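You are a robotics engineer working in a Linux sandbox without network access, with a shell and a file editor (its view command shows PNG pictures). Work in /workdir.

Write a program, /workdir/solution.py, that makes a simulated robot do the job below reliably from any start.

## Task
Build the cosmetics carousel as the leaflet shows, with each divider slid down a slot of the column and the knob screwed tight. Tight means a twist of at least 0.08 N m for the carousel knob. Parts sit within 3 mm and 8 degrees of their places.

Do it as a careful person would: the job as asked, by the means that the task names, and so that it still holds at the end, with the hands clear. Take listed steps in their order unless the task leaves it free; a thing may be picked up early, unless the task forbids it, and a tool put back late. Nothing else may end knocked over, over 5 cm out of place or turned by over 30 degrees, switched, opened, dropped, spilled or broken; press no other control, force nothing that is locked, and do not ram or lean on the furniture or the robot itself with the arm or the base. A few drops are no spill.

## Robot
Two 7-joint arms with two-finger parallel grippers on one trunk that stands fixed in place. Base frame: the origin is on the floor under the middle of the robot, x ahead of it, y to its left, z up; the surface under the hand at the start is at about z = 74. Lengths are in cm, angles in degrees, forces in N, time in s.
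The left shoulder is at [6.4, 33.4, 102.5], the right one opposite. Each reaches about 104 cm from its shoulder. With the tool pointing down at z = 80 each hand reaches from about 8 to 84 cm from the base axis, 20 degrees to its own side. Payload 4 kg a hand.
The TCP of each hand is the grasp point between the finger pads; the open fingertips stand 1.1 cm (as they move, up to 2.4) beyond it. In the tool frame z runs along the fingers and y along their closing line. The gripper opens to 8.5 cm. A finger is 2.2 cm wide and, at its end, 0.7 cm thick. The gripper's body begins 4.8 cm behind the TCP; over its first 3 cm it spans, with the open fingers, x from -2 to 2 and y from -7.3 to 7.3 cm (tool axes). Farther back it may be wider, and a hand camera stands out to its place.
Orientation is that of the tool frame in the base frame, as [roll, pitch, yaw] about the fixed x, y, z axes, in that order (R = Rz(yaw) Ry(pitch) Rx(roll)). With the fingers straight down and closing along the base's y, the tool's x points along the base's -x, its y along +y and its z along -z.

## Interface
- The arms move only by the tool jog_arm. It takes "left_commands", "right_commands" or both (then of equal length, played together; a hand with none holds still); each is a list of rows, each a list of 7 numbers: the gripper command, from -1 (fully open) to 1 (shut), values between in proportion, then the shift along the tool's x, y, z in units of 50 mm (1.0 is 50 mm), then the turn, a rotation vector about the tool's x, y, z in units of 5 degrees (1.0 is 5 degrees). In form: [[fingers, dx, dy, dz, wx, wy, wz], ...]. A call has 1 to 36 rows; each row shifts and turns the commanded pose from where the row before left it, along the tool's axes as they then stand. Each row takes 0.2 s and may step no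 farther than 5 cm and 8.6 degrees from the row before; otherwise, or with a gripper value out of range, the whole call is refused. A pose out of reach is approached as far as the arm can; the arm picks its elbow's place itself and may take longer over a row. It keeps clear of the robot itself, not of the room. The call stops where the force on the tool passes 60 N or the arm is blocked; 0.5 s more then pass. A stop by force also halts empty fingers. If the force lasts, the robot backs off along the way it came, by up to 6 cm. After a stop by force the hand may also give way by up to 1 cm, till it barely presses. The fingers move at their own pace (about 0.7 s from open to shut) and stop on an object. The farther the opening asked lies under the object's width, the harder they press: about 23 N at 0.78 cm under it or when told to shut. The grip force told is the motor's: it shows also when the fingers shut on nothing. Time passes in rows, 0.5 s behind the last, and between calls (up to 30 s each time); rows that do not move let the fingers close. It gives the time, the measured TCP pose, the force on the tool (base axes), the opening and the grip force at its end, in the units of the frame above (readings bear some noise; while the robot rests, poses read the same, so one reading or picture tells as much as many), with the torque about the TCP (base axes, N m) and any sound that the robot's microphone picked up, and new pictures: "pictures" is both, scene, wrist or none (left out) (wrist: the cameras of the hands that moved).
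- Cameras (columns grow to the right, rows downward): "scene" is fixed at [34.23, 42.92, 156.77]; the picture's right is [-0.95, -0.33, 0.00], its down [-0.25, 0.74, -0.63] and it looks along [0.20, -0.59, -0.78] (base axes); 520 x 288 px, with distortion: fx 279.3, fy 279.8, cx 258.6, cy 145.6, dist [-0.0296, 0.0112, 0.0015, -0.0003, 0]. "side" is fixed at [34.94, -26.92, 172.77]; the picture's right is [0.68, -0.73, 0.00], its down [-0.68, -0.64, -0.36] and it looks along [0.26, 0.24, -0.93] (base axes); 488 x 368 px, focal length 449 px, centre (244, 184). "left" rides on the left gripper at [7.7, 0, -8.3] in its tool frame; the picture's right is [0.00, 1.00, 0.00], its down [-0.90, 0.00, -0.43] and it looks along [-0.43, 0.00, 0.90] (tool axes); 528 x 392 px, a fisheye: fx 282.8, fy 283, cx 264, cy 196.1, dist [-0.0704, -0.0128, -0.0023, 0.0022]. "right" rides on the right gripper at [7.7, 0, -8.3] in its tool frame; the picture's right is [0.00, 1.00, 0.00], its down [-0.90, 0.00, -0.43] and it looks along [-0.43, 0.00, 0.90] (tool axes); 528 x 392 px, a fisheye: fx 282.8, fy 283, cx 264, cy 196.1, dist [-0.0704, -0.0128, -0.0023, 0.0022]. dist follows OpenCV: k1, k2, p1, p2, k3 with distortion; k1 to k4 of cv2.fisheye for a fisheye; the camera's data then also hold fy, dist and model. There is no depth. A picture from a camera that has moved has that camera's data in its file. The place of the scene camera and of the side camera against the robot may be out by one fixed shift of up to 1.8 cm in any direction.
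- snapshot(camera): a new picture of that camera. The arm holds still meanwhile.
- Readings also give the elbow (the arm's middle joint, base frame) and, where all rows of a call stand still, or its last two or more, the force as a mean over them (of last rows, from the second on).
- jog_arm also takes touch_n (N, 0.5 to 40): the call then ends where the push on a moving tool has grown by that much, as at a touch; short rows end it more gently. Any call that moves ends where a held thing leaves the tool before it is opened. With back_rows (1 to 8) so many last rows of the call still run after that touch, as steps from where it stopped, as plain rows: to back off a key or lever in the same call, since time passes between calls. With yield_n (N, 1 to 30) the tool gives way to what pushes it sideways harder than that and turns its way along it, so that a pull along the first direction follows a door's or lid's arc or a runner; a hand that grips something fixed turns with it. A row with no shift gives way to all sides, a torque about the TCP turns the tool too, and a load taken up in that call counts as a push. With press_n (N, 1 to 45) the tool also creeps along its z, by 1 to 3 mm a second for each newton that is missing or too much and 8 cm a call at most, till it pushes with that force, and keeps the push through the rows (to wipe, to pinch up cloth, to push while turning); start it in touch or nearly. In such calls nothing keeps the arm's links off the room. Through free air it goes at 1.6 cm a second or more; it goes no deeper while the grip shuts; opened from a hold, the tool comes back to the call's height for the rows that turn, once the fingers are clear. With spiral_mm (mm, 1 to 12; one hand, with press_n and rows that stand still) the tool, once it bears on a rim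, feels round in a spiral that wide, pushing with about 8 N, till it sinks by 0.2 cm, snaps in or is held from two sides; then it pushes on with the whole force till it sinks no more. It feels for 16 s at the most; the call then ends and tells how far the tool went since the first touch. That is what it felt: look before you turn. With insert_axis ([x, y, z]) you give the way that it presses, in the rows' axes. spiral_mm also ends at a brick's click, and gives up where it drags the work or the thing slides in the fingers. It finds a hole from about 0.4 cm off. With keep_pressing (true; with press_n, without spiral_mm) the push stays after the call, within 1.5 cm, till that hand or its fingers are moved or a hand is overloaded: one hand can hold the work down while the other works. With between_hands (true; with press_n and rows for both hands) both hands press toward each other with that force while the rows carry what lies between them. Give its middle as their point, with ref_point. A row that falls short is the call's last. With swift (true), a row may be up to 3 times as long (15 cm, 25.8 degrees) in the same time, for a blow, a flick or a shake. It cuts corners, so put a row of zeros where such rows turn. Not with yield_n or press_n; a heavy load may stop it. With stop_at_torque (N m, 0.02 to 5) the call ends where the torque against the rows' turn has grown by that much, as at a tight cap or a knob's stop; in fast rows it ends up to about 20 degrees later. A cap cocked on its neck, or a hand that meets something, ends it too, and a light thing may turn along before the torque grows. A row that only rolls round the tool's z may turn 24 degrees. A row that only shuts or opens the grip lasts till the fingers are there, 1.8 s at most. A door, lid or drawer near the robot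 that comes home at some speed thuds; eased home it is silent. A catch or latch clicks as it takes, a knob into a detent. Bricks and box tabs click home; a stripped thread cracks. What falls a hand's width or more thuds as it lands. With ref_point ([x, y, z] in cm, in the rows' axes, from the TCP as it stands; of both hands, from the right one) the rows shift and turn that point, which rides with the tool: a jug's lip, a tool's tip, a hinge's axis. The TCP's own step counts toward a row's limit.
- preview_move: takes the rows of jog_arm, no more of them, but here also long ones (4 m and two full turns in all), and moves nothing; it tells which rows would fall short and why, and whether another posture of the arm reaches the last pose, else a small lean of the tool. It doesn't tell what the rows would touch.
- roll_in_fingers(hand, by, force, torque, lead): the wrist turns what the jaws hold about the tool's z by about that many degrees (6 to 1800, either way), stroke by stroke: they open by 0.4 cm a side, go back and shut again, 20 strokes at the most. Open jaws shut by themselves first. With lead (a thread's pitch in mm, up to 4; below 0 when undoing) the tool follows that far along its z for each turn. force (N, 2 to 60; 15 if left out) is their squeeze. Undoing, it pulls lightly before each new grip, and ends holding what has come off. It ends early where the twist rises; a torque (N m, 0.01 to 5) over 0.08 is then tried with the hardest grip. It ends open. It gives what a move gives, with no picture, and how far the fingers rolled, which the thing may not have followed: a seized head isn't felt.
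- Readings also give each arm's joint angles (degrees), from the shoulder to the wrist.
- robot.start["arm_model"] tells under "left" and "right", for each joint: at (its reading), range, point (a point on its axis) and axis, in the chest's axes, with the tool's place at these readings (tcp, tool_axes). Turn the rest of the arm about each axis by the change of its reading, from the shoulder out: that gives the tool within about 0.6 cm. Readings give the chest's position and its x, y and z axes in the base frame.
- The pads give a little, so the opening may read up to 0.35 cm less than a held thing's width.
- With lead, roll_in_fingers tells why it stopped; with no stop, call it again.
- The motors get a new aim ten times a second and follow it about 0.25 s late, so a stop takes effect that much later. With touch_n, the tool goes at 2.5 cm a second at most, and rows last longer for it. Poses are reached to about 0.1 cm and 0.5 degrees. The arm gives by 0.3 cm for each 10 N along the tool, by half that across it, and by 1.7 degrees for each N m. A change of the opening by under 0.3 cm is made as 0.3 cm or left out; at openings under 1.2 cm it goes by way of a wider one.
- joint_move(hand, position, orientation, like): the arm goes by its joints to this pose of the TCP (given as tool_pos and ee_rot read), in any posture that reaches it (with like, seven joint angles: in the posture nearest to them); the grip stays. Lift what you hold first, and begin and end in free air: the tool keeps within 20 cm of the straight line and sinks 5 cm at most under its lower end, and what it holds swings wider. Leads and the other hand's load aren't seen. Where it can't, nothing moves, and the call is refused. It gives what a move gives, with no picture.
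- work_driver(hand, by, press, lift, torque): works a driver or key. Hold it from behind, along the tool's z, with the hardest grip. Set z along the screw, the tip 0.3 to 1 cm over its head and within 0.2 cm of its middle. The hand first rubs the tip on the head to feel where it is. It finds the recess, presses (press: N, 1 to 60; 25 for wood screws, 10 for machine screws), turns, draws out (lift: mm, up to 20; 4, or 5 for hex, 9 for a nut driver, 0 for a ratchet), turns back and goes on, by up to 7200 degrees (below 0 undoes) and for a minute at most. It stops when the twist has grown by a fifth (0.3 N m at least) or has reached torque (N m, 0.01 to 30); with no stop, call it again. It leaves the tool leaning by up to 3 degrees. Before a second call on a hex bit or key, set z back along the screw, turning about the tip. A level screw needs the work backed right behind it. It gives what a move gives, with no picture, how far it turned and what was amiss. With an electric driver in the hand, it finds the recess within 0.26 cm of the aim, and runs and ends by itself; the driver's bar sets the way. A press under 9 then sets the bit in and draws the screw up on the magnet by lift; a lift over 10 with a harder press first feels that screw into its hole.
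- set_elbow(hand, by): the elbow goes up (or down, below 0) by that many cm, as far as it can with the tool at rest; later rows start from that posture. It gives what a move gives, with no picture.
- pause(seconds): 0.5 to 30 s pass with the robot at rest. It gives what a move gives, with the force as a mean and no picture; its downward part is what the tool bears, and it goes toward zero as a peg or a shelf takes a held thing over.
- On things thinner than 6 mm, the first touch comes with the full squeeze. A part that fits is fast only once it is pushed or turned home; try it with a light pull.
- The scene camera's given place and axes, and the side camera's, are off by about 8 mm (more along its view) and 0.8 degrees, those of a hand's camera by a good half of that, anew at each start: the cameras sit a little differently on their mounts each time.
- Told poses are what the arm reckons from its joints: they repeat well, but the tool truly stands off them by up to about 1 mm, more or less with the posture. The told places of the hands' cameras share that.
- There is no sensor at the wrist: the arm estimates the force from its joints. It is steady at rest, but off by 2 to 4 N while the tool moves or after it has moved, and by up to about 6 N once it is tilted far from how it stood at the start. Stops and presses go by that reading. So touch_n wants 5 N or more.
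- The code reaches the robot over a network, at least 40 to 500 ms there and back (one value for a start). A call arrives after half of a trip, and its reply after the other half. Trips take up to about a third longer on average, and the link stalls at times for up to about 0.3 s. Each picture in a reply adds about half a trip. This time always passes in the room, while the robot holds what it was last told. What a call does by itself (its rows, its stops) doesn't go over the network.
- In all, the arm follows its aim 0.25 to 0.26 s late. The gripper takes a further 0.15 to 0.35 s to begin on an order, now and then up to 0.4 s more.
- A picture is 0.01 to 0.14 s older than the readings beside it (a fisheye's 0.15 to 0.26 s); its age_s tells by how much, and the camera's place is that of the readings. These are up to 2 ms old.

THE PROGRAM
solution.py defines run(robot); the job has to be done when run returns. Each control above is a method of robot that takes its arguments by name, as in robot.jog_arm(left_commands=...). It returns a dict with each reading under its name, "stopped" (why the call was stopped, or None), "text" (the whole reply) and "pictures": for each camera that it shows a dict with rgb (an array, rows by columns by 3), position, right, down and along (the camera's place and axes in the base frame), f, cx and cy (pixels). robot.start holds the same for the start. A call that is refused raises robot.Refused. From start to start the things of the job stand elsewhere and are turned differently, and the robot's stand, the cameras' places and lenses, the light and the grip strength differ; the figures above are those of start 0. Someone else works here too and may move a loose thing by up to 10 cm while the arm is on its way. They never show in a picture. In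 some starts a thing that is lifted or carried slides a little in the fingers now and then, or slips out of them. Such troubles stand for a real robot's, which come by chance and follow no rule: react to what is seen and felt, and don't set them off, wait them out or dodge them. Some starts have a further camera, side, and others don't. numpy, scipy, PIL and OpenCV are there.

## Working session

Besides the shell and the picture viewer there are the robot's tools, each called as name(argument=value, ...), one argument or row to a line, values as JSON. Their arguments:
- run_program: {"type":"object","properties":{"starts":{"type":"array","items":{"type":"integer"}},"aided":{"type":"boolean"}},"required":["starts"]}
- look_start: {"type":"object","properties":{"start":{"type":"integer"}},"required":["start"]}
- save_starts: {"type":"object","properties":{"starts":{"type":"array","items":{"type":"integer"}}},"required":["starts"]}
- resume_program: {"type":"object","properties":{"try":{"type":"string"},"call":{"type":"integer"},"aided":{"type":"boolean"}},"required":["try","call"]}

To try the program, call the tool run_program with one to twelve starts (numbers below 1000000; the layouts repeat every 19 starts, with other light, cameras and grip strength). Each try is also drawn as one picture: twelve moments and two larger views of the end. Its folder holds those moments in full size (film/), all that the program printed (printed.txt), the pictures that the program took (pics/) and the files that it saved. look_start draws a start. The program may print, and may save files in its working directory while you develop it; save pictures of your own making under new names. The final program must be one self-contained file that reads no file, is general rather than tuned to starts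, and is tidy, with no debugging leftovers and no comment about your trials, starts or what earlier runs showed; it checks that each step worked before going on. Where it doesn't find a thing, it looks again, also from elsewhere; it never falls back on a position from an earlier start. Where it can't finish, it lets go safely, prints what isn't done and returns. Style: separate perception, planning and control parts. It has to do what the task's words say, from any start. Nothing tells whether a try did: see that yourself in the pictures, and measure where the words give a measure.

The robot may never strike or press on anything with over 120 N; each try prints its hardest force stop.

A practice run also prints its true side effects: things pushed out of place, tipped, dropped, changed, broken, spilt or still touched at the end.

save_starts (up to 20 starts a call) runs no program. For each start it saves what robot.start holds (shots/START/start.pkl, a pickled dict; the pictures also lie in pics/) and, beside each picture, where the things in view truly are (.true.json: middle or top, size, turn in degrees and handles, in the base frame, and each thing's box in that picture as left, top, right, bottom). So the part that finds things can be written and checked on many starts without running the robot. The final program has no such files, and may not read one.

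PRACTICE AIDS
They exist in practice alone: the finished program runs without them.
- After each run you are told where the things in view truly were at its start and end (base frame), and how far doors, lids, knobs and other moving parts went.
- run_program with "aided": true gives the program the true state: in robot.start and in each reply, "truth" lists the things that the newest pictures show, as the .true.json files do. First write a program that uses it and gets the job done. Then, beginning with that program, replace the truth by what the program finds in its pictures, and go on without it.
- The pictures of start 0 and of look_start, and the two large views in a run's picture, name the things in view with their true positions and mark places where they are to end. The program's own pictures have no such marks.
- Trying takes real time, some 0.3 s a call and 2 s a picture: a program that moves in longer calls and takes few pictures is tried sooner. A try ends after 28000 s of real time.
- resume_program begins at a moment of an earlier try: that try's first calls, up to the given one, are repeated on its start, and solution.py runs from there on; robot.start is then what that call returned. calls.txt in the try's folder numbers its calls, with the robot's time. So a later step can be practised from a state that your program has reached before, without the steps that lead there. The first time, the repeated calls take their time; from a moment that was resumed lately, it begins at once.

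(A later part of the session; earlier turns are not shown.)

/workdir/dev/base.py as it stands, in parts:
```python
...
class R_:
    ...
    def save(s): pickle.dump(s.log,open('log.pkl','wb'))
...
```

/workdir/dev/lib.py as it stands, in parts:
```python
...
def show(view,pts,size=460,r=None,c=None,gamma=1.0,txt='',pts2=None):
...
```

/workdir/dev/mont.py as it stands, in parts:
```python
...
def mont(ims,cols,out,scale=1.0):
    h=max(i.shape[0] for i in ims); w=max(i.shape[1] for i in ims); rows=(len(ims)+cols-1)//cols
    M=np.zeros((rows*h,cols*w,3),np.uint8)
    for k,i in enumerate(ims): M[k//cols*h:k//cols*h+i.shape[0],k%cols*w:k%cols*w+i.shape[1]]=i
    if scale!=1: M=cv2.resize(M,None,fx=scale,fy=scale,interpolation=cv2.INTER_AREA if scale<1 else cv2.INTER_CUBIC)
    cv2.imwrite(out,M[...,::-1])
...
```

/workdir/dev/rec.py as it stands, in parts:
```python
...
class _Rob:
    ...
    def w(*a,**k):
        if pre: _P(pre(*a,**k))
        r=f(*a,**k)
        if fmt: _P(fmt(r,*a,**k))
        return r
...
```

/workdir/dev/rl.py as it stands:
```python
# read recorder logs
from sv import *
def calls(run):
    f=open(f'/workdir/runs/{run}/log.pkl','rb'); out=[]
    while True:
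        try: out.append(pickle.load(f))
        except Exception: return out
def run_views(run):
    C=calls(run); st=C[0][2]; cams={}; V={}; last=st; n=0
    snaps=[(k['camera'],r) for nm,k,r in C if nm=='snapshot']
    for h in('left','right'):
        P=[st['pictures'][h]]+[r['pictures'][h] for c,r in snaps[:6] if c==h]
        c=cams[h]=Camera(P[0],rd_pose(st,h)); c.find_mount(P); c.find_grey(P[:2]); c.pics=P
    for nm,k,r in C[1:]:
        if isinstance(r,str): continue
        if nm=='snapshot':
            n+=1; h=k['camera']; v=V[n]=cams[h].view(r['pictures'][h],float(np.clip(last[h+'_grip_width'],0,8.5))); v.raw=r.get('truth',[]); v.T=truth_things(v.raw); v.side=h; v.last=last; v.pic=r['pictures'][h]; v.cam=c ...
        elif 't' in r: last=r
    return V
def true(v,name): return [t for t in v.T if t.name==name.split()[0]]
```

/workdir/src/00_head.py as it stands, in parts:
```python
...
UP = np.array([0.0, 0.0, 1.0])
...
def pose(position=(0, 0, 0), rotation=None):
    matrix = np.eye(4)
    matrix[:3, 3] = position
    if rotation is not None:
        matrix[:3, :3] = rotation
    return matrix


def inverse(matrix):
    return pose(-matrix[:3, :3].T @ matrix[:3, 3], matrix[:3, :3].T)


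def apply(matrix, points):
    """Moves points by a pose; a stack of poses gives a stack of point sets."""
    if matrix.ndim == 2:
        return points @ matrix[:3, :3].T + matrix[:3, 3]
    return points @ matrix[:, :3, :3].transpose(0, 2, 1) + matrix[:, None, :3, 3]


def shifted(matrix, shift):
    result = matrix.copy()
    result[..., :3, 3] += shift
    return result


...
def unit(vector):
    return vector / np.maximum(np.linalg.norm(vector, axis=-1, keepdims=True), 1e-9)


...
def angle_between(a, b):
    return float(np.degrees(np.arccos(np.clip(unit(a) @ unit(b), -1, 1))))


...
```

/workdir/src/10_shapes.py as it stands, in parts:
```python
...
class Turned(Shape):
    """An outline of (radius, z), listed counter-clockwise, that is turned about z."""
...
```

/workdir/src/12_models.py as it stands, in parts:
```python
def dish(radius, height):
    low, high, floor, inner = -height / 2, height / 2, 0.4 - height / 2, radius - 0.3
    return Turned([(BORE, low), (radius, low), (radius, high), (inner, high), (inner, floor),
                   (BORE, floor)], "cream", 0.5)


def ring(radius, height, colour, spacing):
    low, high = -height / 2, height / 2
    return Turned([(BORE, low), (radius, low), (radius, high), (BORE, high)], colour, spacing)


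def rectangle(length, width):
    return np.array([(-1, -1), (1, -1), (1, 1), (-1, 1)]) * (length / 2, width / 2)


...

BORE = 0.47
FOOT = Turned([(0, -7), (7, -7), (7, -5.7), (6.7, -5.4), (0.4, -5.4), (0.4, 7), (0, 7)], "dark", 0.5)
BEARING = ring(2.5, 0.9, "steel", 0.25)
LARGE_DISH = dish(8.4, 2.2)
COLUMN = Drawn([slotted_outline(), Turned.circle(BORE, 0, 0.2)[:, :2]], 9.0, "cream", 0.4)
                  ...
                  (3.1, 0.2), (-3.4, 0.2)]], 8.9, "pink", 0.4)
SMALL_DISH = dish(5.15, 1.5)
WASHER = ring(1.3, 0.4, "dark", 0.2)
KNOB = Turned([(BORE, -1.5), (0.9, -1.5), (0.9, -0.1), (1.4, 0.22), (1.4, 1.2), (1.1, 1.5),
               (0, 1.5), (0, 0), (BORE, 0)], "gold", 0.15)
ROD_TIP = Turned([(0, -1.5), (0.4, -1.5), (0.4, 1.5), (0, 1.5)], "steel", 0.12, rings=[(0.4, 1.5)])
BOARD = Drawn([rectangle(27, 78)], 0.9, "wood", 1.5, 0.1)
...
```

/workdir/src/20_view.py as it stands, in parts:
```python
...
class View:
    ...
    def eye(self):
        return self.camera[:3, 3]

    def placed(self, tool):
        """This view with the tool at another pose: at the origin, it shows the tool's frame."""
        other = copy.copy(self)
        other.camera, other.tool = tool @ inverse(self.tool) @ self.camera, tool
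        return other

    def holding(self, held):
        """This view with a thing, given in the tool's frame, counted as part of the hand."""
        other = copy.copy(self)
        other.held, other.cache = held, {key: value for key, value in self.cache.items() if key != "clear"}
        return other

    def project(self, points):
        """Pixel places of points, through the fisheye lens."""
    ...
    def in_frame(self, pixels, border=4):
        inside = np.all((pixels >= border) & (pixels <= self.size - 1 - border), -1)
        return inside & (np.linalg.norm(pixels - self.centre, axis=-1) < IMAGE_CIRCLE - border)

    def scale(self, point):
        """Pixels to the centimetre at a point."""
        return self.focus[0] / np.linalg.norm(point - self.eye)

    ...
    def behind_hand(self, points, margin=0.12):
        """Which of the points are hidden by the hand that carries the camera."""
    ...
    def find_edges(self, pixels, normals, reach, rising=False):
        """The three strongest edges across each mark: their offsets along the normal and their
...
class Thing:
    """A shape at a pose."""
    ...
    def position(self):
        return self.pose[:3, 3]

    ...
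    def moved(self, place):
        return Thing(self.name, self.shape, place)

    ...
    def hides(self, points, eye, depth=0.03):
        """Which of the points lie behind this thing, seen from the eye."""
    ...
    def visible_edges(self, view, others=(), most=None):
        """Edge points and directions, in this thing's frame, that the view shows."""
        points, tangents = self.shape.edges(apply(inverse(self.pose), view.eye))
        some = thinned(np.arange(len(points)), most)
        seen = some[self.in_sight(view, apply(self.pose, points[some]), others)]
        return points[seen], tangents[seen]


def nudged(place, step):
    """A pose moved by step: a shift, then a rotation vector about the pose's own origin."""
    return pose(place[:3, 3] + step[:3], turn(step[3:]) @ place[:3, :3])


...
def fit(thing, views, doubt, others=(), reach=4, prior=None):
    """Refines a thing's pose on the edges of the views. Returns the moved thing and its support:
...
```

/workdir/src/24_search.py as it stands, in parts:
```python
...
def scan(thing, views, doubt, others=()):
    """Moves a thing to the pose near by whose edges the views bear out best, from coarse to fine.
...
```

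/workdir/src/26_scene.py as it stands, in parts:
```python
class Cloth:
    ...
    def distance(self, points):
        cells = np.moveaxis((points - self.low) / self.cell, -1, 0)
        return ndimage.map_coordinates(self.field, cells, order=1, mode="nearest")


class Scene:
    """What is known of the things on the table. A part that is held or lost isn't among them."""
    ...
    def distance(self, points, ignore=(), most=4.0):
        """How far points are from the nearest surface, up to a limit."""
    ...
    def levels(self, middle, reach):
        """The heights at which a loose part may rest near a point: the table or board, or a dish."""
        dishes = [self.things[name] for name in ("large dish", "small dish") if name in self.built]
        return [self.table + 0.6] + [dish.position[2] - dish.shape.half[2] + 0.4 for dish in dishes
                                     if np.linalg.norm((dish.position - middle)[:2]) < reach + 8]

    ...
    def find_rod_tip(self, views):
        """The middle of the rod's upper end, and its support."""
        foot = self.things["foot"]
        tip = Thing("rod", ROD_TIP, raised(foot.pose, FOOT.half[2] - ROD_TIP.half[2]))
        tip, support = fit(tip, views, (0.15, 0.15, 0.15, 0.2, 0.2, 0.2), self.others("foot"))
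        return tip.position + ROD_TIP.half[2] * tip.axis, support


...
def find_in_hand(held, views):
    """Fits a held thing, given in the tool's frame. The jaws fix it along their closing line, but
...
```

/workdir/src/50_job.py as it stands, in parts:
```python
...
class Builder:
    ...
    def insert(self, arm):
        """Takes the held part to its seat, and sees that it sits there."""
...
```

```bash
cd /workdir; cat > dev/ba.py <<'E'
# bundle adjustment of mounts and shape scales against the truth
from rl import *
import scipy.sparse as sp, scipy.sparse.linalg as sl
runs=sys.argv[1:] or ['008_start19','008_start21','008_start22','008_start25']
idx={}; sig=[]
def P(key,s):
    if key not in idx: idx[key]=len(sig); sig.extend(s)
    return slice(idx[key],idx[key]+len(s))
obs=[]
for run in runs:
    V=run_views(run)
    for i,v in V.items():
        held=v.last[v.side+'_grip_force']>5
        for t in v.T:
            if t.name in('leaflet','board') or t.tilt: continue
            if held and np.linalg.norm(t.position-v.tool[:3,3])<11: continue
            if np.linalg.norm(t.position-v.eye)>45: continue
            if held: continue
            p,tg=t.visible_edges(v,[o for o in v.T if o is not t and o.name!='board'],300)
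            if len(p)<30: continue
            obs.append((run,i,v,t,p,tg,P((run,v.side),[.5]*3+[1]*3),P((run,i),[.04]*3+[.05]*3),P((run,t.name,tuple(t.position.round(1))),[.03]*3+[.2,.2,.5]),P(t.name,[.05,.05])))
sig=np.array(sig); x=np.zeros(len(sig))
def proj(o,m,w,q,s,pts=None):
    run,i,v,t,p,tg=o[:6]; p=p if pts is None else pts
    u=copy.copy(v); mount=inverse(v.tool)@v.camera; u.camera=nudged(v.tool,w)@nudged(mount,m)
    return u.project(apply(nudged(t.pose,q),p*(1+s[[0,0,1]])))
for it,(reach,width) in enumerate([(6,4),(5,3),(4,2),(3,1.5),(3,1.),(2.5,.8)]):
    H=np.diag(1/sig**2); g=-x/sig**2; st={}
    for o in obs:
        run,i,v,t,p,tg=o[:6]; sls=o[6:]; a=[x[s] for s in sls]
        px=proj(o,*a); way=unit(proj(o,*a,pts=p+.02*tg)-px); n=np.stack([-way[:,1],way[:,0]],-1)
        off,stg=v.find_edges(px,n,reach); tr=stg**2/(stg**2+36); W=tr/(1+(off/width)**2)**2; b=W.argmax(1); r=off[np.arange(len(b)),b]; w=W[np.arange(len(b)),b]*.3
        J=[];cols=[]
        for k,s in enumerate(sls):
            for j in range(s.stop-s.start):
                aa=[y.copy() for y in a]; aa[k][j]+=1e-3; J.append(((proj(o,*aa)-px)*n).sum(1)/1e-3); cols.append(s.start+j)
        J=np.array(J); H[np.ix_(cols,cols)]+=(J*w)@J.T; g[cols]+=(J*w)@r; st.setdefault(t.name,[]).append(w.mean()/.3)
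    x+=np.linalg.solve(H,g)
C=np.sqrt(np.diag(np.linalg.inv(H)))
for k,i in idx.items():
    if isinstance(k,str): print(k,x[i:i+2].round(4),C[i:i+2].round(4),'w %.2f'%np.mean(st[k]))
    elif len(k)==2 and isinstance(k[1],str): print(k,x[i:i+6],C[i:i+6])
W=np.array([x[i:i+6] for k,i in idx.items() if not isinstance(k,str) and isinstance(k[1],int)]); print('view rms',W.std(0),np.abs(W).max(0))
for k,i in idx.items():
    if not isinstance(k,str) and isinstance(k[1],int) and np.abs(x[i:i+3]).max()>.09: print(k,x[i:i+6])
E
time python3 dev/ba.py
```

```text
('008_start19', 'left') [ 0.025  0.112  0.063  0.169  0.232 -0.001] [0.099 0.083 0.062 0.117 0.162 0.075]
bearing [ 0.048 -0.013] [0.001 0.012] w 0.64
large [ 0.013 -0.072] [0.    0.004] w 0.56
('008_start19', 'right') [ 0.043  0.042  0.045 -0.065  0.162  0.154] [0.029 0.022 0.02  0.042 0.064 0.037]
divider [-0.016 -0.013] [0.001 0.002] w 0.48
small [ 0.011 -0.113] [0.001 0.015] w 0.59
washer [ 0.065 -0.023] [0.004 0.044] w 0.57
knob [-0.021 -0.025] [0.004 0.015] w 0.56
foot [-0.003 -0.006] [0.001 0.002] w 0.55
('008_start21', 'left') [ 0.085  0.083 -0.014 -0.015 -0.005 -0.006] [0.021 0.019 0.021 0.037 0.046 0.034]
('008_start21', 'right') [-0.061  0.072 -0.001 -0.06   0.209 -0.108] [0.048 0.032 0.027 0.05  0.085 0.039]
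column [-0.006 -0.003] [0.002 0.002] w 0.49
('008_start22', 'left') [ 0.06   0.002 -0.003  0.037 -0.309  0.14 ] [0.014 0.012 0.014 0.021 0.029 0.016]
('008_start22', 'right') [-0.031  0.024 -0.022  0.036 -0.116  0.026] [0.019 0.018 0.014 0.026 0.033 0.018]
('008_start25', 'left') [ 0.077 -0.051  0.021 -0.134 -0.253  0.014] [0.024 0.024 0.023 0.048 0.06  0.037]
('008_start25', 'right') [-0.042  0.037 -0.02   0.01  -0.102  0.091] [0.044 0.03  0.028 0.044 0.079 0.036]
view rms [0.029 0.03  0.023 0.019 0.019 0.02 ] [0.087 0.102 0.108 0.09  0.062 0.114]
('008_start22', 17) [-0.067  0.056 -0.108  0.014  0.016 -0.007]
('008_start22', 112) [-0.048  0.102 -0.001  0.09   0.015  0.023]
real	0m13.982s
user	0m13.732s
sys	0m0.693s
```

```bash
cd /workdir; python3 - <<'E'
import sys; sys.path.insert(0,'dev')
from rl import *
for run in ['008_start19','008_start21','008_start22','008_start25']:
    V=run_views(run); seen=set()
    for i,v in V.items():
        s=(round(v.last[v.side+'_grip_width'],2),round(v.last[v.side+'_grip_force']))
        near=min(v.raw,key=lambda t:np.linalg.norm(np.array(t.get('centre',[0,0,0]))-v.tool[:3,3]))
        if s[1]>5 and s not in seen: seen.add(s); print(run,i,s,near['name'],near['size'],near['centre'],near['tilt'],near['foot_top_z'])
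print(V[6].raw[0])
S={}
for run in ['008_start19','008_start21','008_start22','008_start25']:
    for v in run_views(run).values():
        for t in v.raw: S.setdefault(t['name'],set()).add(str(t.get('size')))
for k in S: print(k,S[k])
E
```

```text
008_start19 9 (0.79, 44) carousel foot [14.0, 14.0, 14.0] [35.9, 10.7, 83.6] 0 [76.6, 90.7]
008_start21 9 (0.75, 24) carousel foot [14.0, 14.0, 14.0] [44.0, -0.1, 83.5] 1 [76.4, 90.7]
008_start21 18 (5.04, 24) thrust bearing [5.0, 5.0, 0.9] [48.5, 8.1, 89.4] 1 [88.9, 89.9]
008_start21 19 (5.04, 22) thrust bearing [5.0, 5.0, 0.9] [45.5, 8.1, 89.5] 1 [89.0, 90.0]
008_start21 20 (5.04, 23) carousel foot [14.0, 14.0, 14.0] [44.1, 0.2, 81.0] 0 [74.0, 88.0]
008_start21 25 (0.33, 20) large carousel dish [16.8, 16.8, 2.2] [35.3, 1.8, 89.9] 1 [88.6, 91.2]
008_start21 27 (0.33, 19) large carousel dish [16.8, 16.8, 2.2] [44.0, 0.3, 88.0] 0 [86.8, 89.1]
008_start22 9 (0.81, 27) carousel foot [14.0, 14.0, 14.0] [39.0, 0.2, 83.3] 0 [76.3, 90.3]
008_start22 26 (5.15, 26) thrust bearing [5.0, 5.0, 0.9] [39.1, -7.5, 90.0] 2 [89.4, 90.6]
008_start22 27 (5.15, 27) thrust bearing [5.0, 5.0, 0.9] [42.3, -7.6, 89.7] 2 [89.1, 90.2]
008_start22 28 (5.05, 23) thrust bearing [5.0, 5.0, 0.9] [40.1, -1.9, 80.5] 60 [77.3, 83.7]
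008_start25 9 (0.81, 43) carousel foot [14.0, 14.0, 14.0] [45.9, -0.2, 83.5] 0 [76.4, 90.5]
008_start25 14 (5.05, 43) thrust bearing [5.0, 5.0, 0.9] [38.8, -1.7, 89.6] 1 [89.1, 90.1]
008_start25 21 (0.49, 40) large carousel dish [16.8, 16.8, 2.2] [37.0, 1.5, 90.3] 1 [89.1, 91.5]
{'name': 'thrust bearing', 'centre': [74.5, 34.5, 75.9], 'size': [5.0, 5.0, 0.9], 'yaw': 90.0, 'tilt': 0, 'foot_top_z': [75.5, 76.4]}
thrust bearing {'[5.0, 5.0, 0.9]'}
large carousel dish {'[16.8, 16.8, 2.2]'}
slotted column {'[3.6, 3.6, 9.0]'}
pink divider {'[6.8, 0.9, 8.9]'}
small carousel dish {'[10.3, 10.3, 1.5]'}
carousel washer {'[2.6, 2.6, 0.4]'}
carousel knob {'[2.8, 2.8, 3.0]'}
carousel foot {'[14.0, 14.0, 14.0]'}
carousel parts board {'[78.0, 27.0, 2.7]'}
blue t-shirt {'None'}
carousel leaflet {'[42.0, 19.3, 26.5]'}
```

```bash
cd /workdir; cat > dev/ba.py <<'E'
# bundle adjustment of mounts and outline corners against the truth
from rl import *
runs=sys.argv[1:] or ['008_start19','008_start21','008_start22','008_start25']
idx={}; sig=[]
def P(key,s):
    if key not in idx: idx[key]=len(sig); sig.extend(s)
    return slice(idx[key],idx[key]+len(s))
obs=[]; RINGS={}
def ring_index(t,p):
    if not t.shape.round: return np.zeros(len(p),int),np.ones(len(p),bool)
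    R=RINGS[t.name]=np.array([q for q in t.shape.outlines[0] if q[0]>0]); d=np.linalg.norm(np.c_[np.hypot(p[:,0],p[:,1]),p[:,2]][:,None]-R,axis=2)
    return d.argmin(1),d.min(1)<1e-3
for run in runs:
    V=run_views(run)
    for i,v in V.items():
        held=v.last[v.side+'_grip_force']>5
        for t in v.T:
            if t.name in('leaflet','board') or t.tilt>2: continue
            inhand=held and t.distance(v.tool[:3,3])<1.5 and not(t.name=='foot' and t.position[2]<81.2)
            if held and not inhand or t.tilt and not inhand: continue
            if np.linalg.norm(t.position-v.eye)>40: continue
            p,tg=t.visible_edges(v,[o for o in v.T if o is not t and o.name!='board'],400)
            k,ok=ring_index(t,p); p,tg,k=p[ok],tg[ok],k[ok]
            if len(p)<20: continue
            n=len(RINGS.get(t.name,[0]))
            obs.append((run,i,v,t,p,tg,k,P((run,v.side),[.15]*3+[.4]*3),P((run,i),[.04]*3+[.05]*3),P((run,t.name,tuple(t.position.round(1))),[.03]*3+([1.5,1.5,1.5] if inhand else [.2,.2,.5])),P(t.name,[.15]*2*n if t.shape.round else [.1]*3)))
sig=np.array(sig); x=np.zeros(len(sig))
def proj(o,m,w,q,s,pts=None):
    run,i,v,t,p,tg,k=o[:7]; p=p if pts is None else pts
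    u=copy.copy(v); mount=inverse(v.tool)@v.camera; u.camera=nudged(v.tool,w)@nudged(mount,m)
    d=unit(p*[1,1,0])*s[2*k,None]+UP*s[2*k+1,None] if t.shape.round else p/t.shape.half*s
    return u.project(apply(nudged(t.pose,q),p+d))
for it,(reach,width) in enumerate([(6,4),(5,3),(4,2),(3,1.5),(3,1.),(2.5,.8)]):
    H=np.diag(1/sig**2); g=-x/sig**2; st={}
    for o in obs:
        run,i,v,t,p,tg=o[:6]; sls=o[7:]; a=[x[s] for s in sls]
        px=proj(o,*a); way=unit(proj(o,*a,pts=p+.02*tg)-px); n=np.stack([-way[:,1],way[:,0]],-1)
        off,stg=v.find_edges(px,n,reach); tr=stg**2/(stg**2+36); W=tr/(1+(off/width)**2)**2; b=W.argmax(1); r=off[np.arange(len(b)),b]; w=W[np.arange(len(b)),b]*.3
        J=[];cols=[]
        for k,s in enumerate(sls):
            for j in range(s.stop-s.start):
                aa=[y.copy() for y in a]; aa[k][j]+=1e-3; J.append(((proj(o,*aa)-px)*n).sum(1)/1e-3); cols.append(s.start+j)
        J=np.array(J); H[np.ix_(cols,cols)]+=(J*w)@J.T; g[cols]+=(J*w)@r; st.setdefault(t.name,[]).append(w.mean()/.3)
    x+=np.linalg.solve(H,g)
C=np.sqrt(np.diag(np.linalg.inv(H)))
for k,i in idx.items():
    if isinstance(k,str):
        print(k,'n',len(st[k]),'w %.2f'%np.mean(st[k]))
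        if k in RINGS:
            for j,q in enumerate(RINGS[k]): print('   ',q,'->',(q+x[i+2*j:i+2*j+2]).round(3),C[i+2*j:i+2*j+2].round(3))
        else: print('   ',x[i:i+3],C[i:i+3])
    elif len(k)==2 and isinstance(k[1],str): print(k,x[i:i+6].round(2))
E
time python3 dev/ba.py
```

```text
('008_start19', 'left') [ 0.01  0.07  0.09  0.11  0.23 -0.02]
bearing n 56 w 0.65
    [ 0.47 -0.45] -> [ 0.52  -0.543] [0.014 0.054]
    [ 2.5  -0.45] -> [ 2.608 -0.419] [0.008 0.022]
    [2.5  0.45] -> [2.619 0.468] [0.004 0.018]
    [0.47 0.45] -> [0.46  0.416] [0.007 0.021]
large n 125 w 0.63
    [ 0.47 -1.1 ] -> [ 0.423 -0.816] [0.022 0.059]
    [ 8.4 -1.1] -> [ 8.509 -1.057] [0.007 0.027]
    [8.4 1.1] -> [8.525 1.065] [0.004 0.018]
    [8.1 1.1] -> [8.172 0.932] [0.005 0.019]
    [ 8.1 -0.7] -> [ 8.189 -0.679] [0.008 0.02 ]
    [ 0.47 -0.7 ] -> [ 0.395 -0.681] [0.008 0.022]
('008_start19', 'right') [ 0.04  0.06  0.05 -0.03  0.15  0.18]
divider n 230 w 0.49
    [-0.06   0.001 -0.082] [0.004 0.003 0.008]
foot n 80 w 0.59
    [ 7. -7.] -> [ 6.972 -6.859] [0.008 0.035]
    [ 7.  -5.7] -> [ 7.008 -5.801] [0.005 0.022]
    [ 6.7 -5.4] -> [ 6.752 -5.36 ] [0.006 0.021]
    [ 0.4 -5.4] -> [ 0.362 -5.327] [0.019 0.056]
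    [0.4 7. ] -> [0.306 6.96 ] [0.007 0.023]
small n 38 w 0.63
    [ 0.47 -0.75] -> [ 0.398 -0.44 ] [0.022 0.081]
    [ 5.15 -0.75] -> [ 5.174 -0.792] [0.016 0.066]
    [5.15 0.75] -> [5.227 0.671] [0.006 0.029]
    [4.85 0.75] -> [4.905 0.499] [0.011 0.038]
    [ 4.85 -0.35] -> [ 4.897 -0.386] [0.017 0.048]
    [ 0.47 -0.35] -> [ 0.39  -0.361] [0.012 0.045]
washer n 27 w 0.72
    [ 0.47 -0.2 ] -> [0.296 0.2  ] [0.018 0.075]
    [ 1.3 -0.2] -> [ 1.395 -0.23 ] [0.012 0.057]
    [1.3 0.2] -> [1.384 0.125] [0.01  0.043]
    [0.47 0.2 ] -> [0.283 0.3  ] [0.012 0.05 ]
knob n 26 w 0.53
    [ 0.47 -1.5 ] -> [ 0.47 -1.5 ] [0.15 0.15]
    [ 0.9 -1.5] -> [ 0.873 -1.389] [0.033 0.082]
    [ 0.9 -0.1] -> [ 0.9 -0.1] [0.15 0.15]
    [1.4  0.22] -> [ 1.272 -0.043] [0.018 0.074]
    [1.4 1.2] -> [1.366 1.164] [0.009 0.038]
    [1.1 1.5] -> [1.211 1.482] [0.015 0.048]
    [0.47 0.  ] -> [0.47 0.  ] [0.15 0.15]
('008_start21', 'right') [-0.01  0.01  0.06 -0.15  0.13 -0.18]
('008_start21', 'left') [ 0.09  0.05  0.03 -0.06  0.   -0.09]
column n 55 w 0.50
    [-0.006 -0.018 -0.024] [0.006 0.005 0.009]
('008_start22', 'left') [ 0.05 -0.01  0.02  0.03 -0.27  0.14]
('008_start22', 'right') [-0.02  0.02  0.02  0.   -0.15  0.01]
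('008_start25', 'left') [ 0.05 -0.06  0.05 -0.12 -0.2   0.01]
('008_start25', 'right') [-0.03  0.    0.04 -0.05 -0.14  0.09]
real	0m14.444s
user	0m14.289s
sys	0m0.648s
```

```bash
cd /workdir; cat > dev/t9.py <<'E'
from rl import *
V={r:run_views(r) for r in ['008_start19','008_start21','008_start22','008_start25']}
def closest(name,n,pt=(0,0,0)):
    c=[]
    for r in V:
        for i,v in V[r].items():
            for t in true(v,name):
                p=apply(t.pose,np.array([pt],float))
                if v.in_frame(v.project(p),30)[0] and not v.behind_hand(p)[0] and not any(o.hides(p,v.eye)[0] for o in v.T if o is not t): c.append((np.linalg.norm(p-v.eye),r,i,v,t,p[0]))
    c.sort(key=lambda e:e[0]); out=[]
    for e in c:
        if sum(e[1]==o[1] for o in out)<2: out.append(e)
    return out[:n]
ims=[]
for name,pt,r,n in(('washer',(0,0,.2),2.2,4),('large',(0,0,-.65),1.6,4),('foot',(0,0,7.02),1.6,4)):
    for d,run,i,v,t,p in closest(name,n,pt): ims.append(show(v,np.zeros((0,3)),380,r=r*v.scale(p),c=v.project(p),gamma=.8,txt=f'{run[-2:]} {i} {d:.0f}cm'))
mont(ims,4,'v/a.png',1)
import PIL.Image as I
I.fromarray(np.hstack([cv2.resize(V['008_start21'][25].rgb,None,fx=1.5,fy=1.5),cv2.resize(V['008_start25'][21].rgb,None,fx=1.5,fy=1.5)])).save('v/b.png')
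E
python3 dev/t9.py
```

```text
(no output)
```

View /workdir/v/a.png

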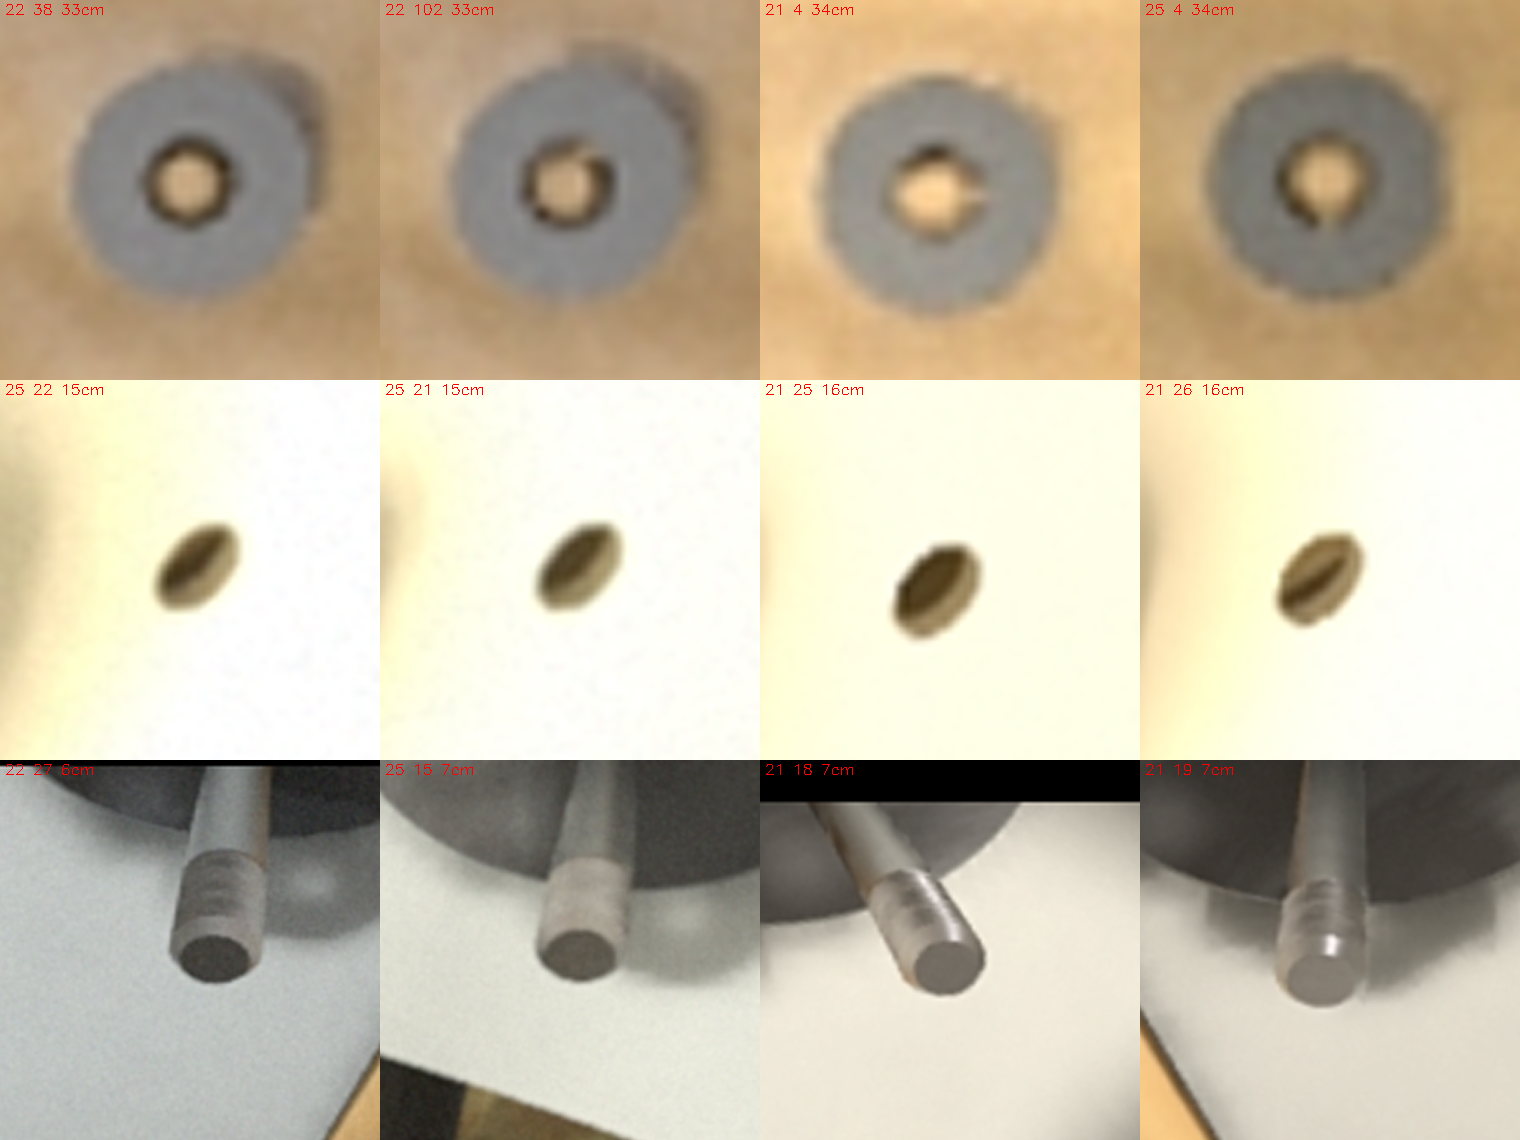

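View /workdir/v/b.png

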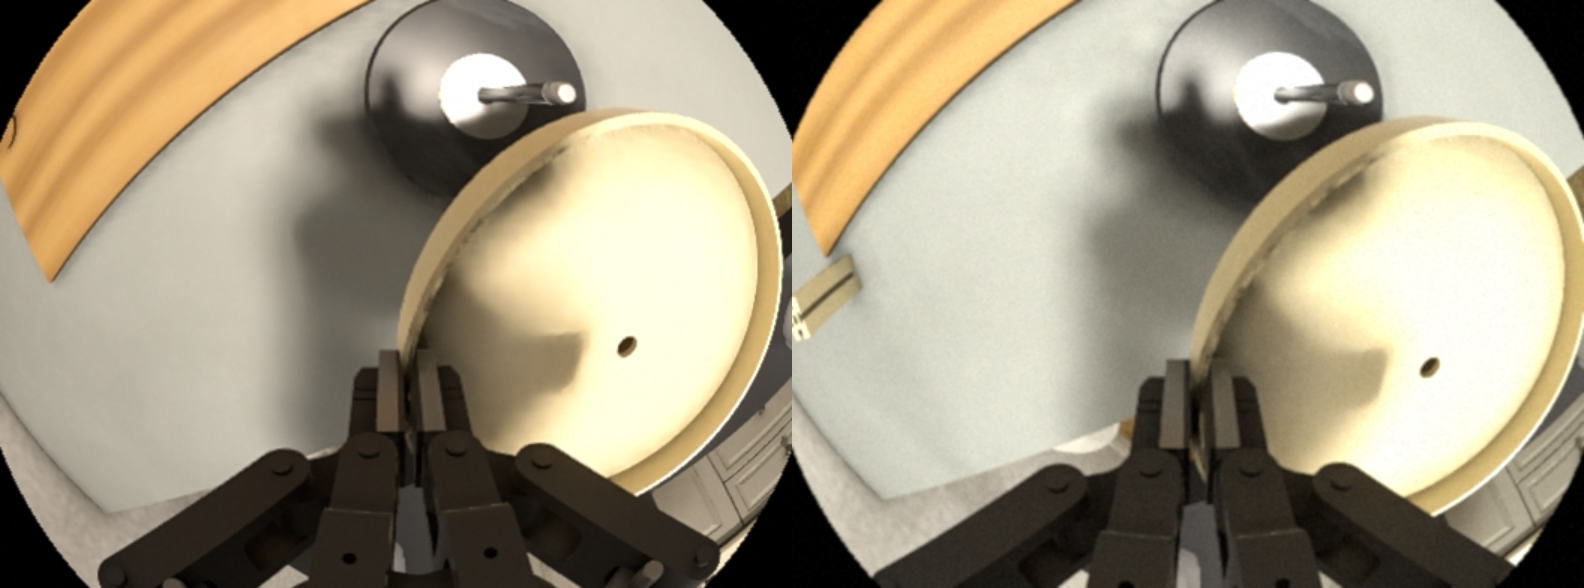

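```bash
cd /workdir; python3 - <<'E'
import re
p='src/12_models.py'; s=open(p).read()
old=s[s.index('def dish('):s.index('def rectangle')]
new='''def dish(radius, height):
    low, high, floor, inner = -height / 2, height / 2, 0.4 - height / 2, radius - 0.33
    return Turned([(BORE, low), (radius, low), (radius, high - 0.04), (inner, high - 0.17), (inner, floor),
                   (BORE, floor)], "cream", 0.5)


def ring(radius, levels, colour, spacing):
    return Turned([(BORE, levels[0]), *((radius, z) for z in levels), (BORE, levels[-1])], colour, spacing)


'''
s=s.replace(old,new)
s=s.replace('BORE = 0.47','BORE = 0.45')
s=s.replace('BEARING = ring(2.5, 0.9, "steel", 0.25)','BEARING = ring(2.61, (-0.45, -0.16, 0.16, 0.45), "steel", 0.25)')
s=s.replace('dish(8.4, 2.2)','dish(8.52, 2.2)').replace('dish(5.15, 1.5)','dish(5.22, 1.5)')
s=s.replace('ring(1.3, 0.4, "dark", 0.2)','ring(1.39, (-0.2, 0.2), "dark", 0.2)')
s=s.replace('(0.4, -5.4), (0.4, 7), (0, 7)], "dark", 0.5)','(0.4, -5.4), (0.4, 6.8), (0.3, 7),\n               (0, 7)], "dark", 0.5)')
s=s.replace('ROD_TIP = Turned([(0, -1.5), (0.4, -1.5), (0.4, 1.5), (0, 1.5)], "steel", 0.12, rings=[(0.4, 1.5)])','ROD_TIP = Turned([(0, -1.5), (0.41, -1.5), (0.41, 1.3), (0.3, 1.5), (0, 1.5)], "steel", 0.12,\n                 rings=[(0.41, 1.3), (0.3, 1.5)])')
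open(p,'w').write(s)
E
cat > dev/t10.py <<'E'
from rl import *
ims=[]
for run,name,idx in(('008_start21','bearing',(18,19)),('008_start22','bearing',(26,27)),('008_start25','bearing',(14,15)),('008_start21','large',(25,26)),('008_start25','large',(21,22))):
    V=run_views(run); vs=[V[i] for i in idx]; v=vs[0]; t=true(v,name)[0]; c=np.array([x['centre'] for x in v.raw if name in x['name']][0])
    held=t.moved(inverse(v.tool)@pose(c+[.1,-.1,.1])); h,sup=find_in_hand(held,vs); w=v.tool@h.pose
    S=Scene(); S.things={'foot':true(v,'foot')[0].moved(shifted(true(v,'foot')[0].pose,[.1,.1,0]))}; tip,s2=S.find_rod_tip([x.holding(h) for x in vs])
    e1=w[:3,3]-c; e2=tip-true(v,'foot')[0].position-[0,0,7]
    print(run,name,'%.2f'%sup,e1,'tilt %.1f/%d'%(angle_between(w[:3,2],UP),t.tilt),'rod %.2f'%s2,e2,'rel',e1-e2)
    u=v.placed(np.eye(4)); ims.append(show(u,apply(h.pose,h.visible_edges(u)[0]),380,gamma=.8))
    r=Thing('r',ROD_TIP,pose(tip-1.5*UP)); ims.append(show(vs[1],apply(r.pose,r.visible_edges(vs[1])[0]),380,gamma=.8))
mont(ims,4,'v/a.png',1)
E
python3 dev/t10.py; python3 dev/ba.py | grep -A7 -E '^(bearing|foot)' | head -20
```

```text
008_start21 bearing 0.58 [0.078 0.183 0.036] tilt 0.9/1 rod 0.44 [0.062 0.119 0.128] rel [ 0.016  0.065 -0.092]
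008_start22 bearing 0.57 [ 0.096 -0.096 -0.007] tilt 2.4/2 rod 0.40 [ 0.133 -0.089 -0.094] rel [-0.037 -0.008  0.087]
008_start25 bearing 0.50 [-0.073 -0.128  0.018] tilt 1.0/1 rod 0.19 [ 0.07   0.026 -0.012] rel [-0.143 -0.154  0.03 ]
008_start21 large 0.82 [-0.153  0.148  0.048] tilt 0.9/1 rod 0.73 [-0.017  0.205 -0.105] rel [-0.136 -0.057  0.152]
008_start25 large 0.69 [-0.042 -0.083  0.089] tilt 0.6/1 rod 0.65 [-0.045 -0.006  0.086] rel [ 0.003 -0.077  0.003]
bearing n 56 w 0.63
    [ 0.45 -0.45] -> [ 0.518 -0.533] [0.013 0.054]
    [ 2.61 -0.45] -> [ 2.618 -0.398] [0.007 0.021]
    [ 2.61 -0.16] -> [ 2.644 -0.08 ] [0.006 0.02 ]
    [2.61 0.16] -> [2.642 0.221] [0.005 0.019]
    [2.61 0.45] -> [2.618 0.475] [0.003 0.018]
    [0.45 0.45] -> [0.461 0.424] [0.007 0.02 ]
large n 125 w 0.62
--
foot n 88 w 0.55
    [ 7. -7.] -> [ 6.972 -6.862] [0.009 0.035]
    [ 7.  -5.7] -> [ 7.009 -5.807] [0.005 0.022]
    [ 6.7 -5.4] -> [ 6.753 -5.365] [0.006 0.021]
    [ 0.4 -5.4] -> [ 0.361 -5.332] [0.019 0.056]
    [0.4 6.8] -> [0.321 6.889] [0.008 0.024]
    [0.3 7. ] -> [0.307 6.971] [0.007 0.021]
small n 38 w 0.62
```

View /workdir/v/a.png

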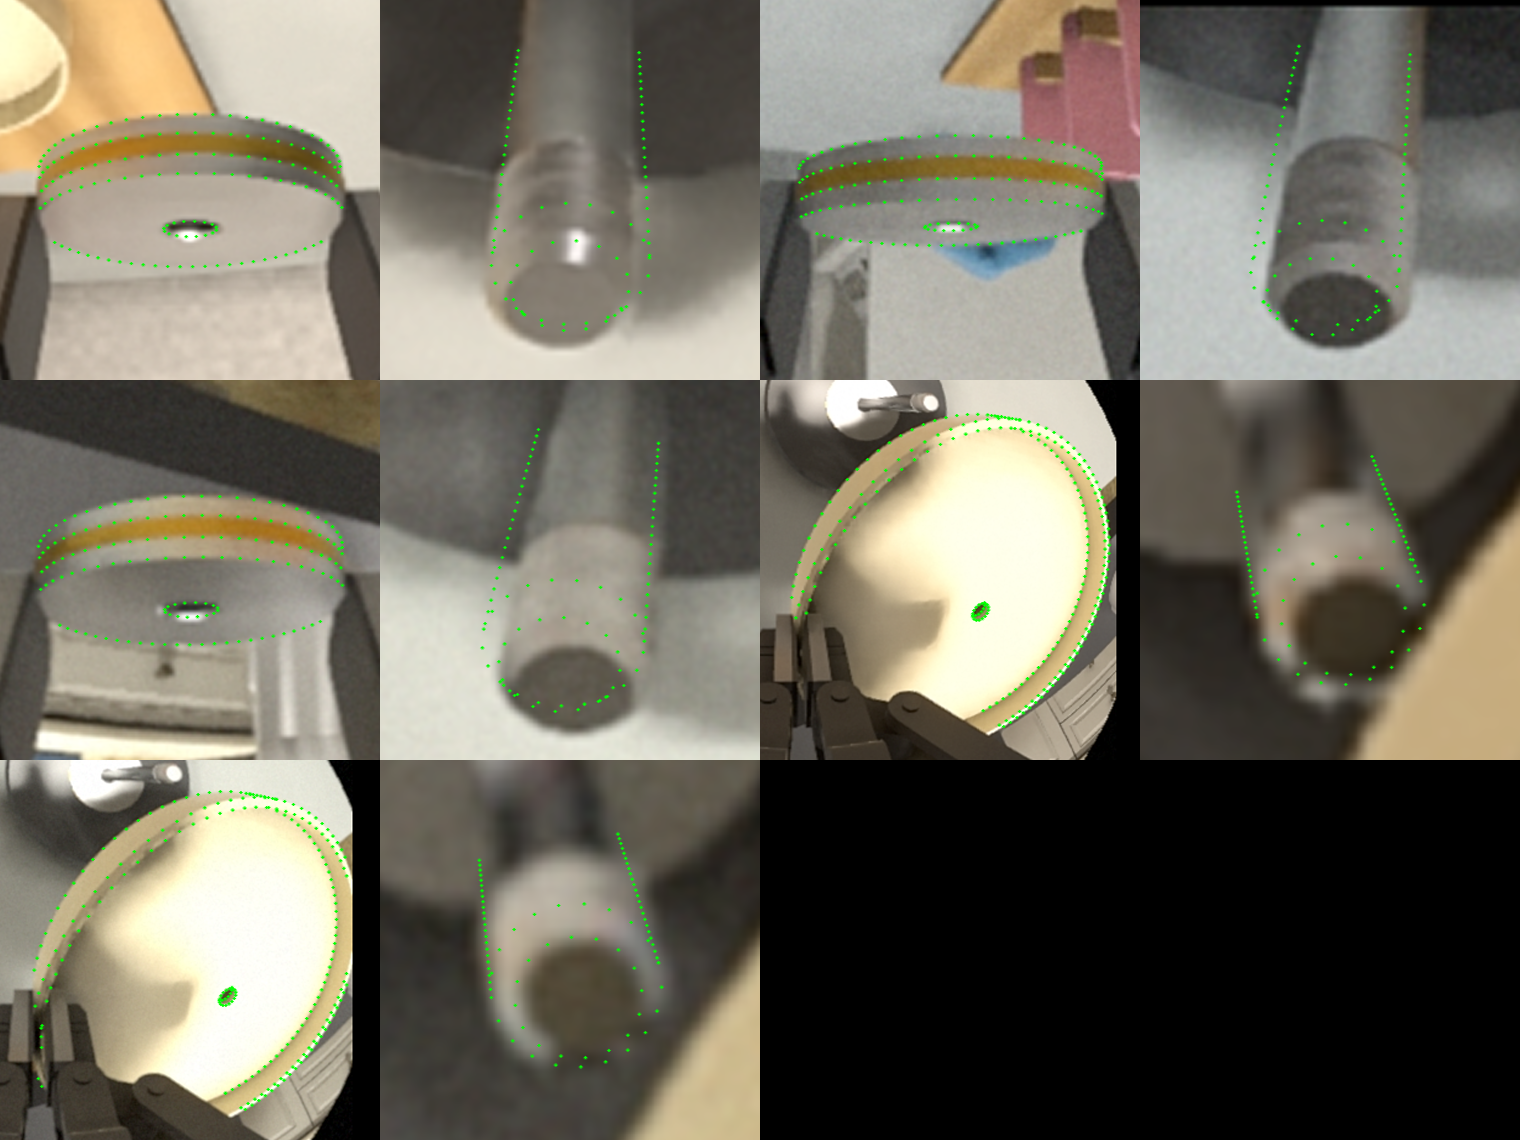

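```bash
cd /workdir; cat > dev/t11.py <<'E'
from rl import *
sets=[]
for run,name,idx in(('008_start21','bearing',(18,19)),('008_start22','bearing',(26,27)),('008_start25','bearing',(14,15)),('008_start21','large',(25,26)),('008_start25','large',(21,22))):
    V=run_views(run); vs=[V[i] for i in idx]; sets.append((vs,true(vs[0],'foot')[0].position+[0,0,5.5]))
def mk(a,b,c,d,e): return Turned([(0,-1.5),(e,-1.5),(e,d),(c,d),(c,b),(a,1.5),(0,1.5)],'steel',.08,rings=[(c,d),(c,b),(a,1.5)])
par=np.array([.31,1.32,.41,.3,.39]); T=[pose(c) for _,c in sets]
def score(par):
    sh=mk(*par); tot=0; out=[]
    for (vs,c),p in zip(sets,T):
        t=Thing('r',sh,p); D=np.array([.1,.1,.1,.1,.1,.1]); t,s=fit(scan(t,vs,D)[0],vs,D*2); tot+=s; out.append(t)
    return tot/len(sets),out
best,out=score(par); T=[t.pose for t in out]
for it in range(2):
  for j,st in enumerate([.015,.04,.012,.08,.012]):
    for k in(-3,-2,-1,1,2,3):
        q=par.copy(); q[j]+=k*st/(1+it); s,o=score(q)
        if s>best: best,bq,out=s,q,o
    par=bq if 'bq' in dir() else par; T=[t.pose for t in out]
  print(par,best)
ims=[]
for (vs,c),t in zip(sets,out):
    print(t.position-c)
    for v in vs: ims.append(show(v,apply(t.pose,t.visible_edges(v)[0]),310,gamma=.8))
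mont(ims,5,'v/a.png',1)
E
time python3 dev/t11.py
```

```text
[0.295 1.32  0.41  0.22  0.402] 0.6410541307557919
[0.295 1.32  0.41  0.22  0.402] 0.6410541307557919
[0.076 0.112 0.154]
[ 0.233 -0.2   -0.118]
[-0.017 -0.102 -0.004]
[-0.023  0.208 -0.112]
[-0.057 -0.019  0.09 ]
real	0m10.238s
user	0m10.396s
sys	0m0.156s
```

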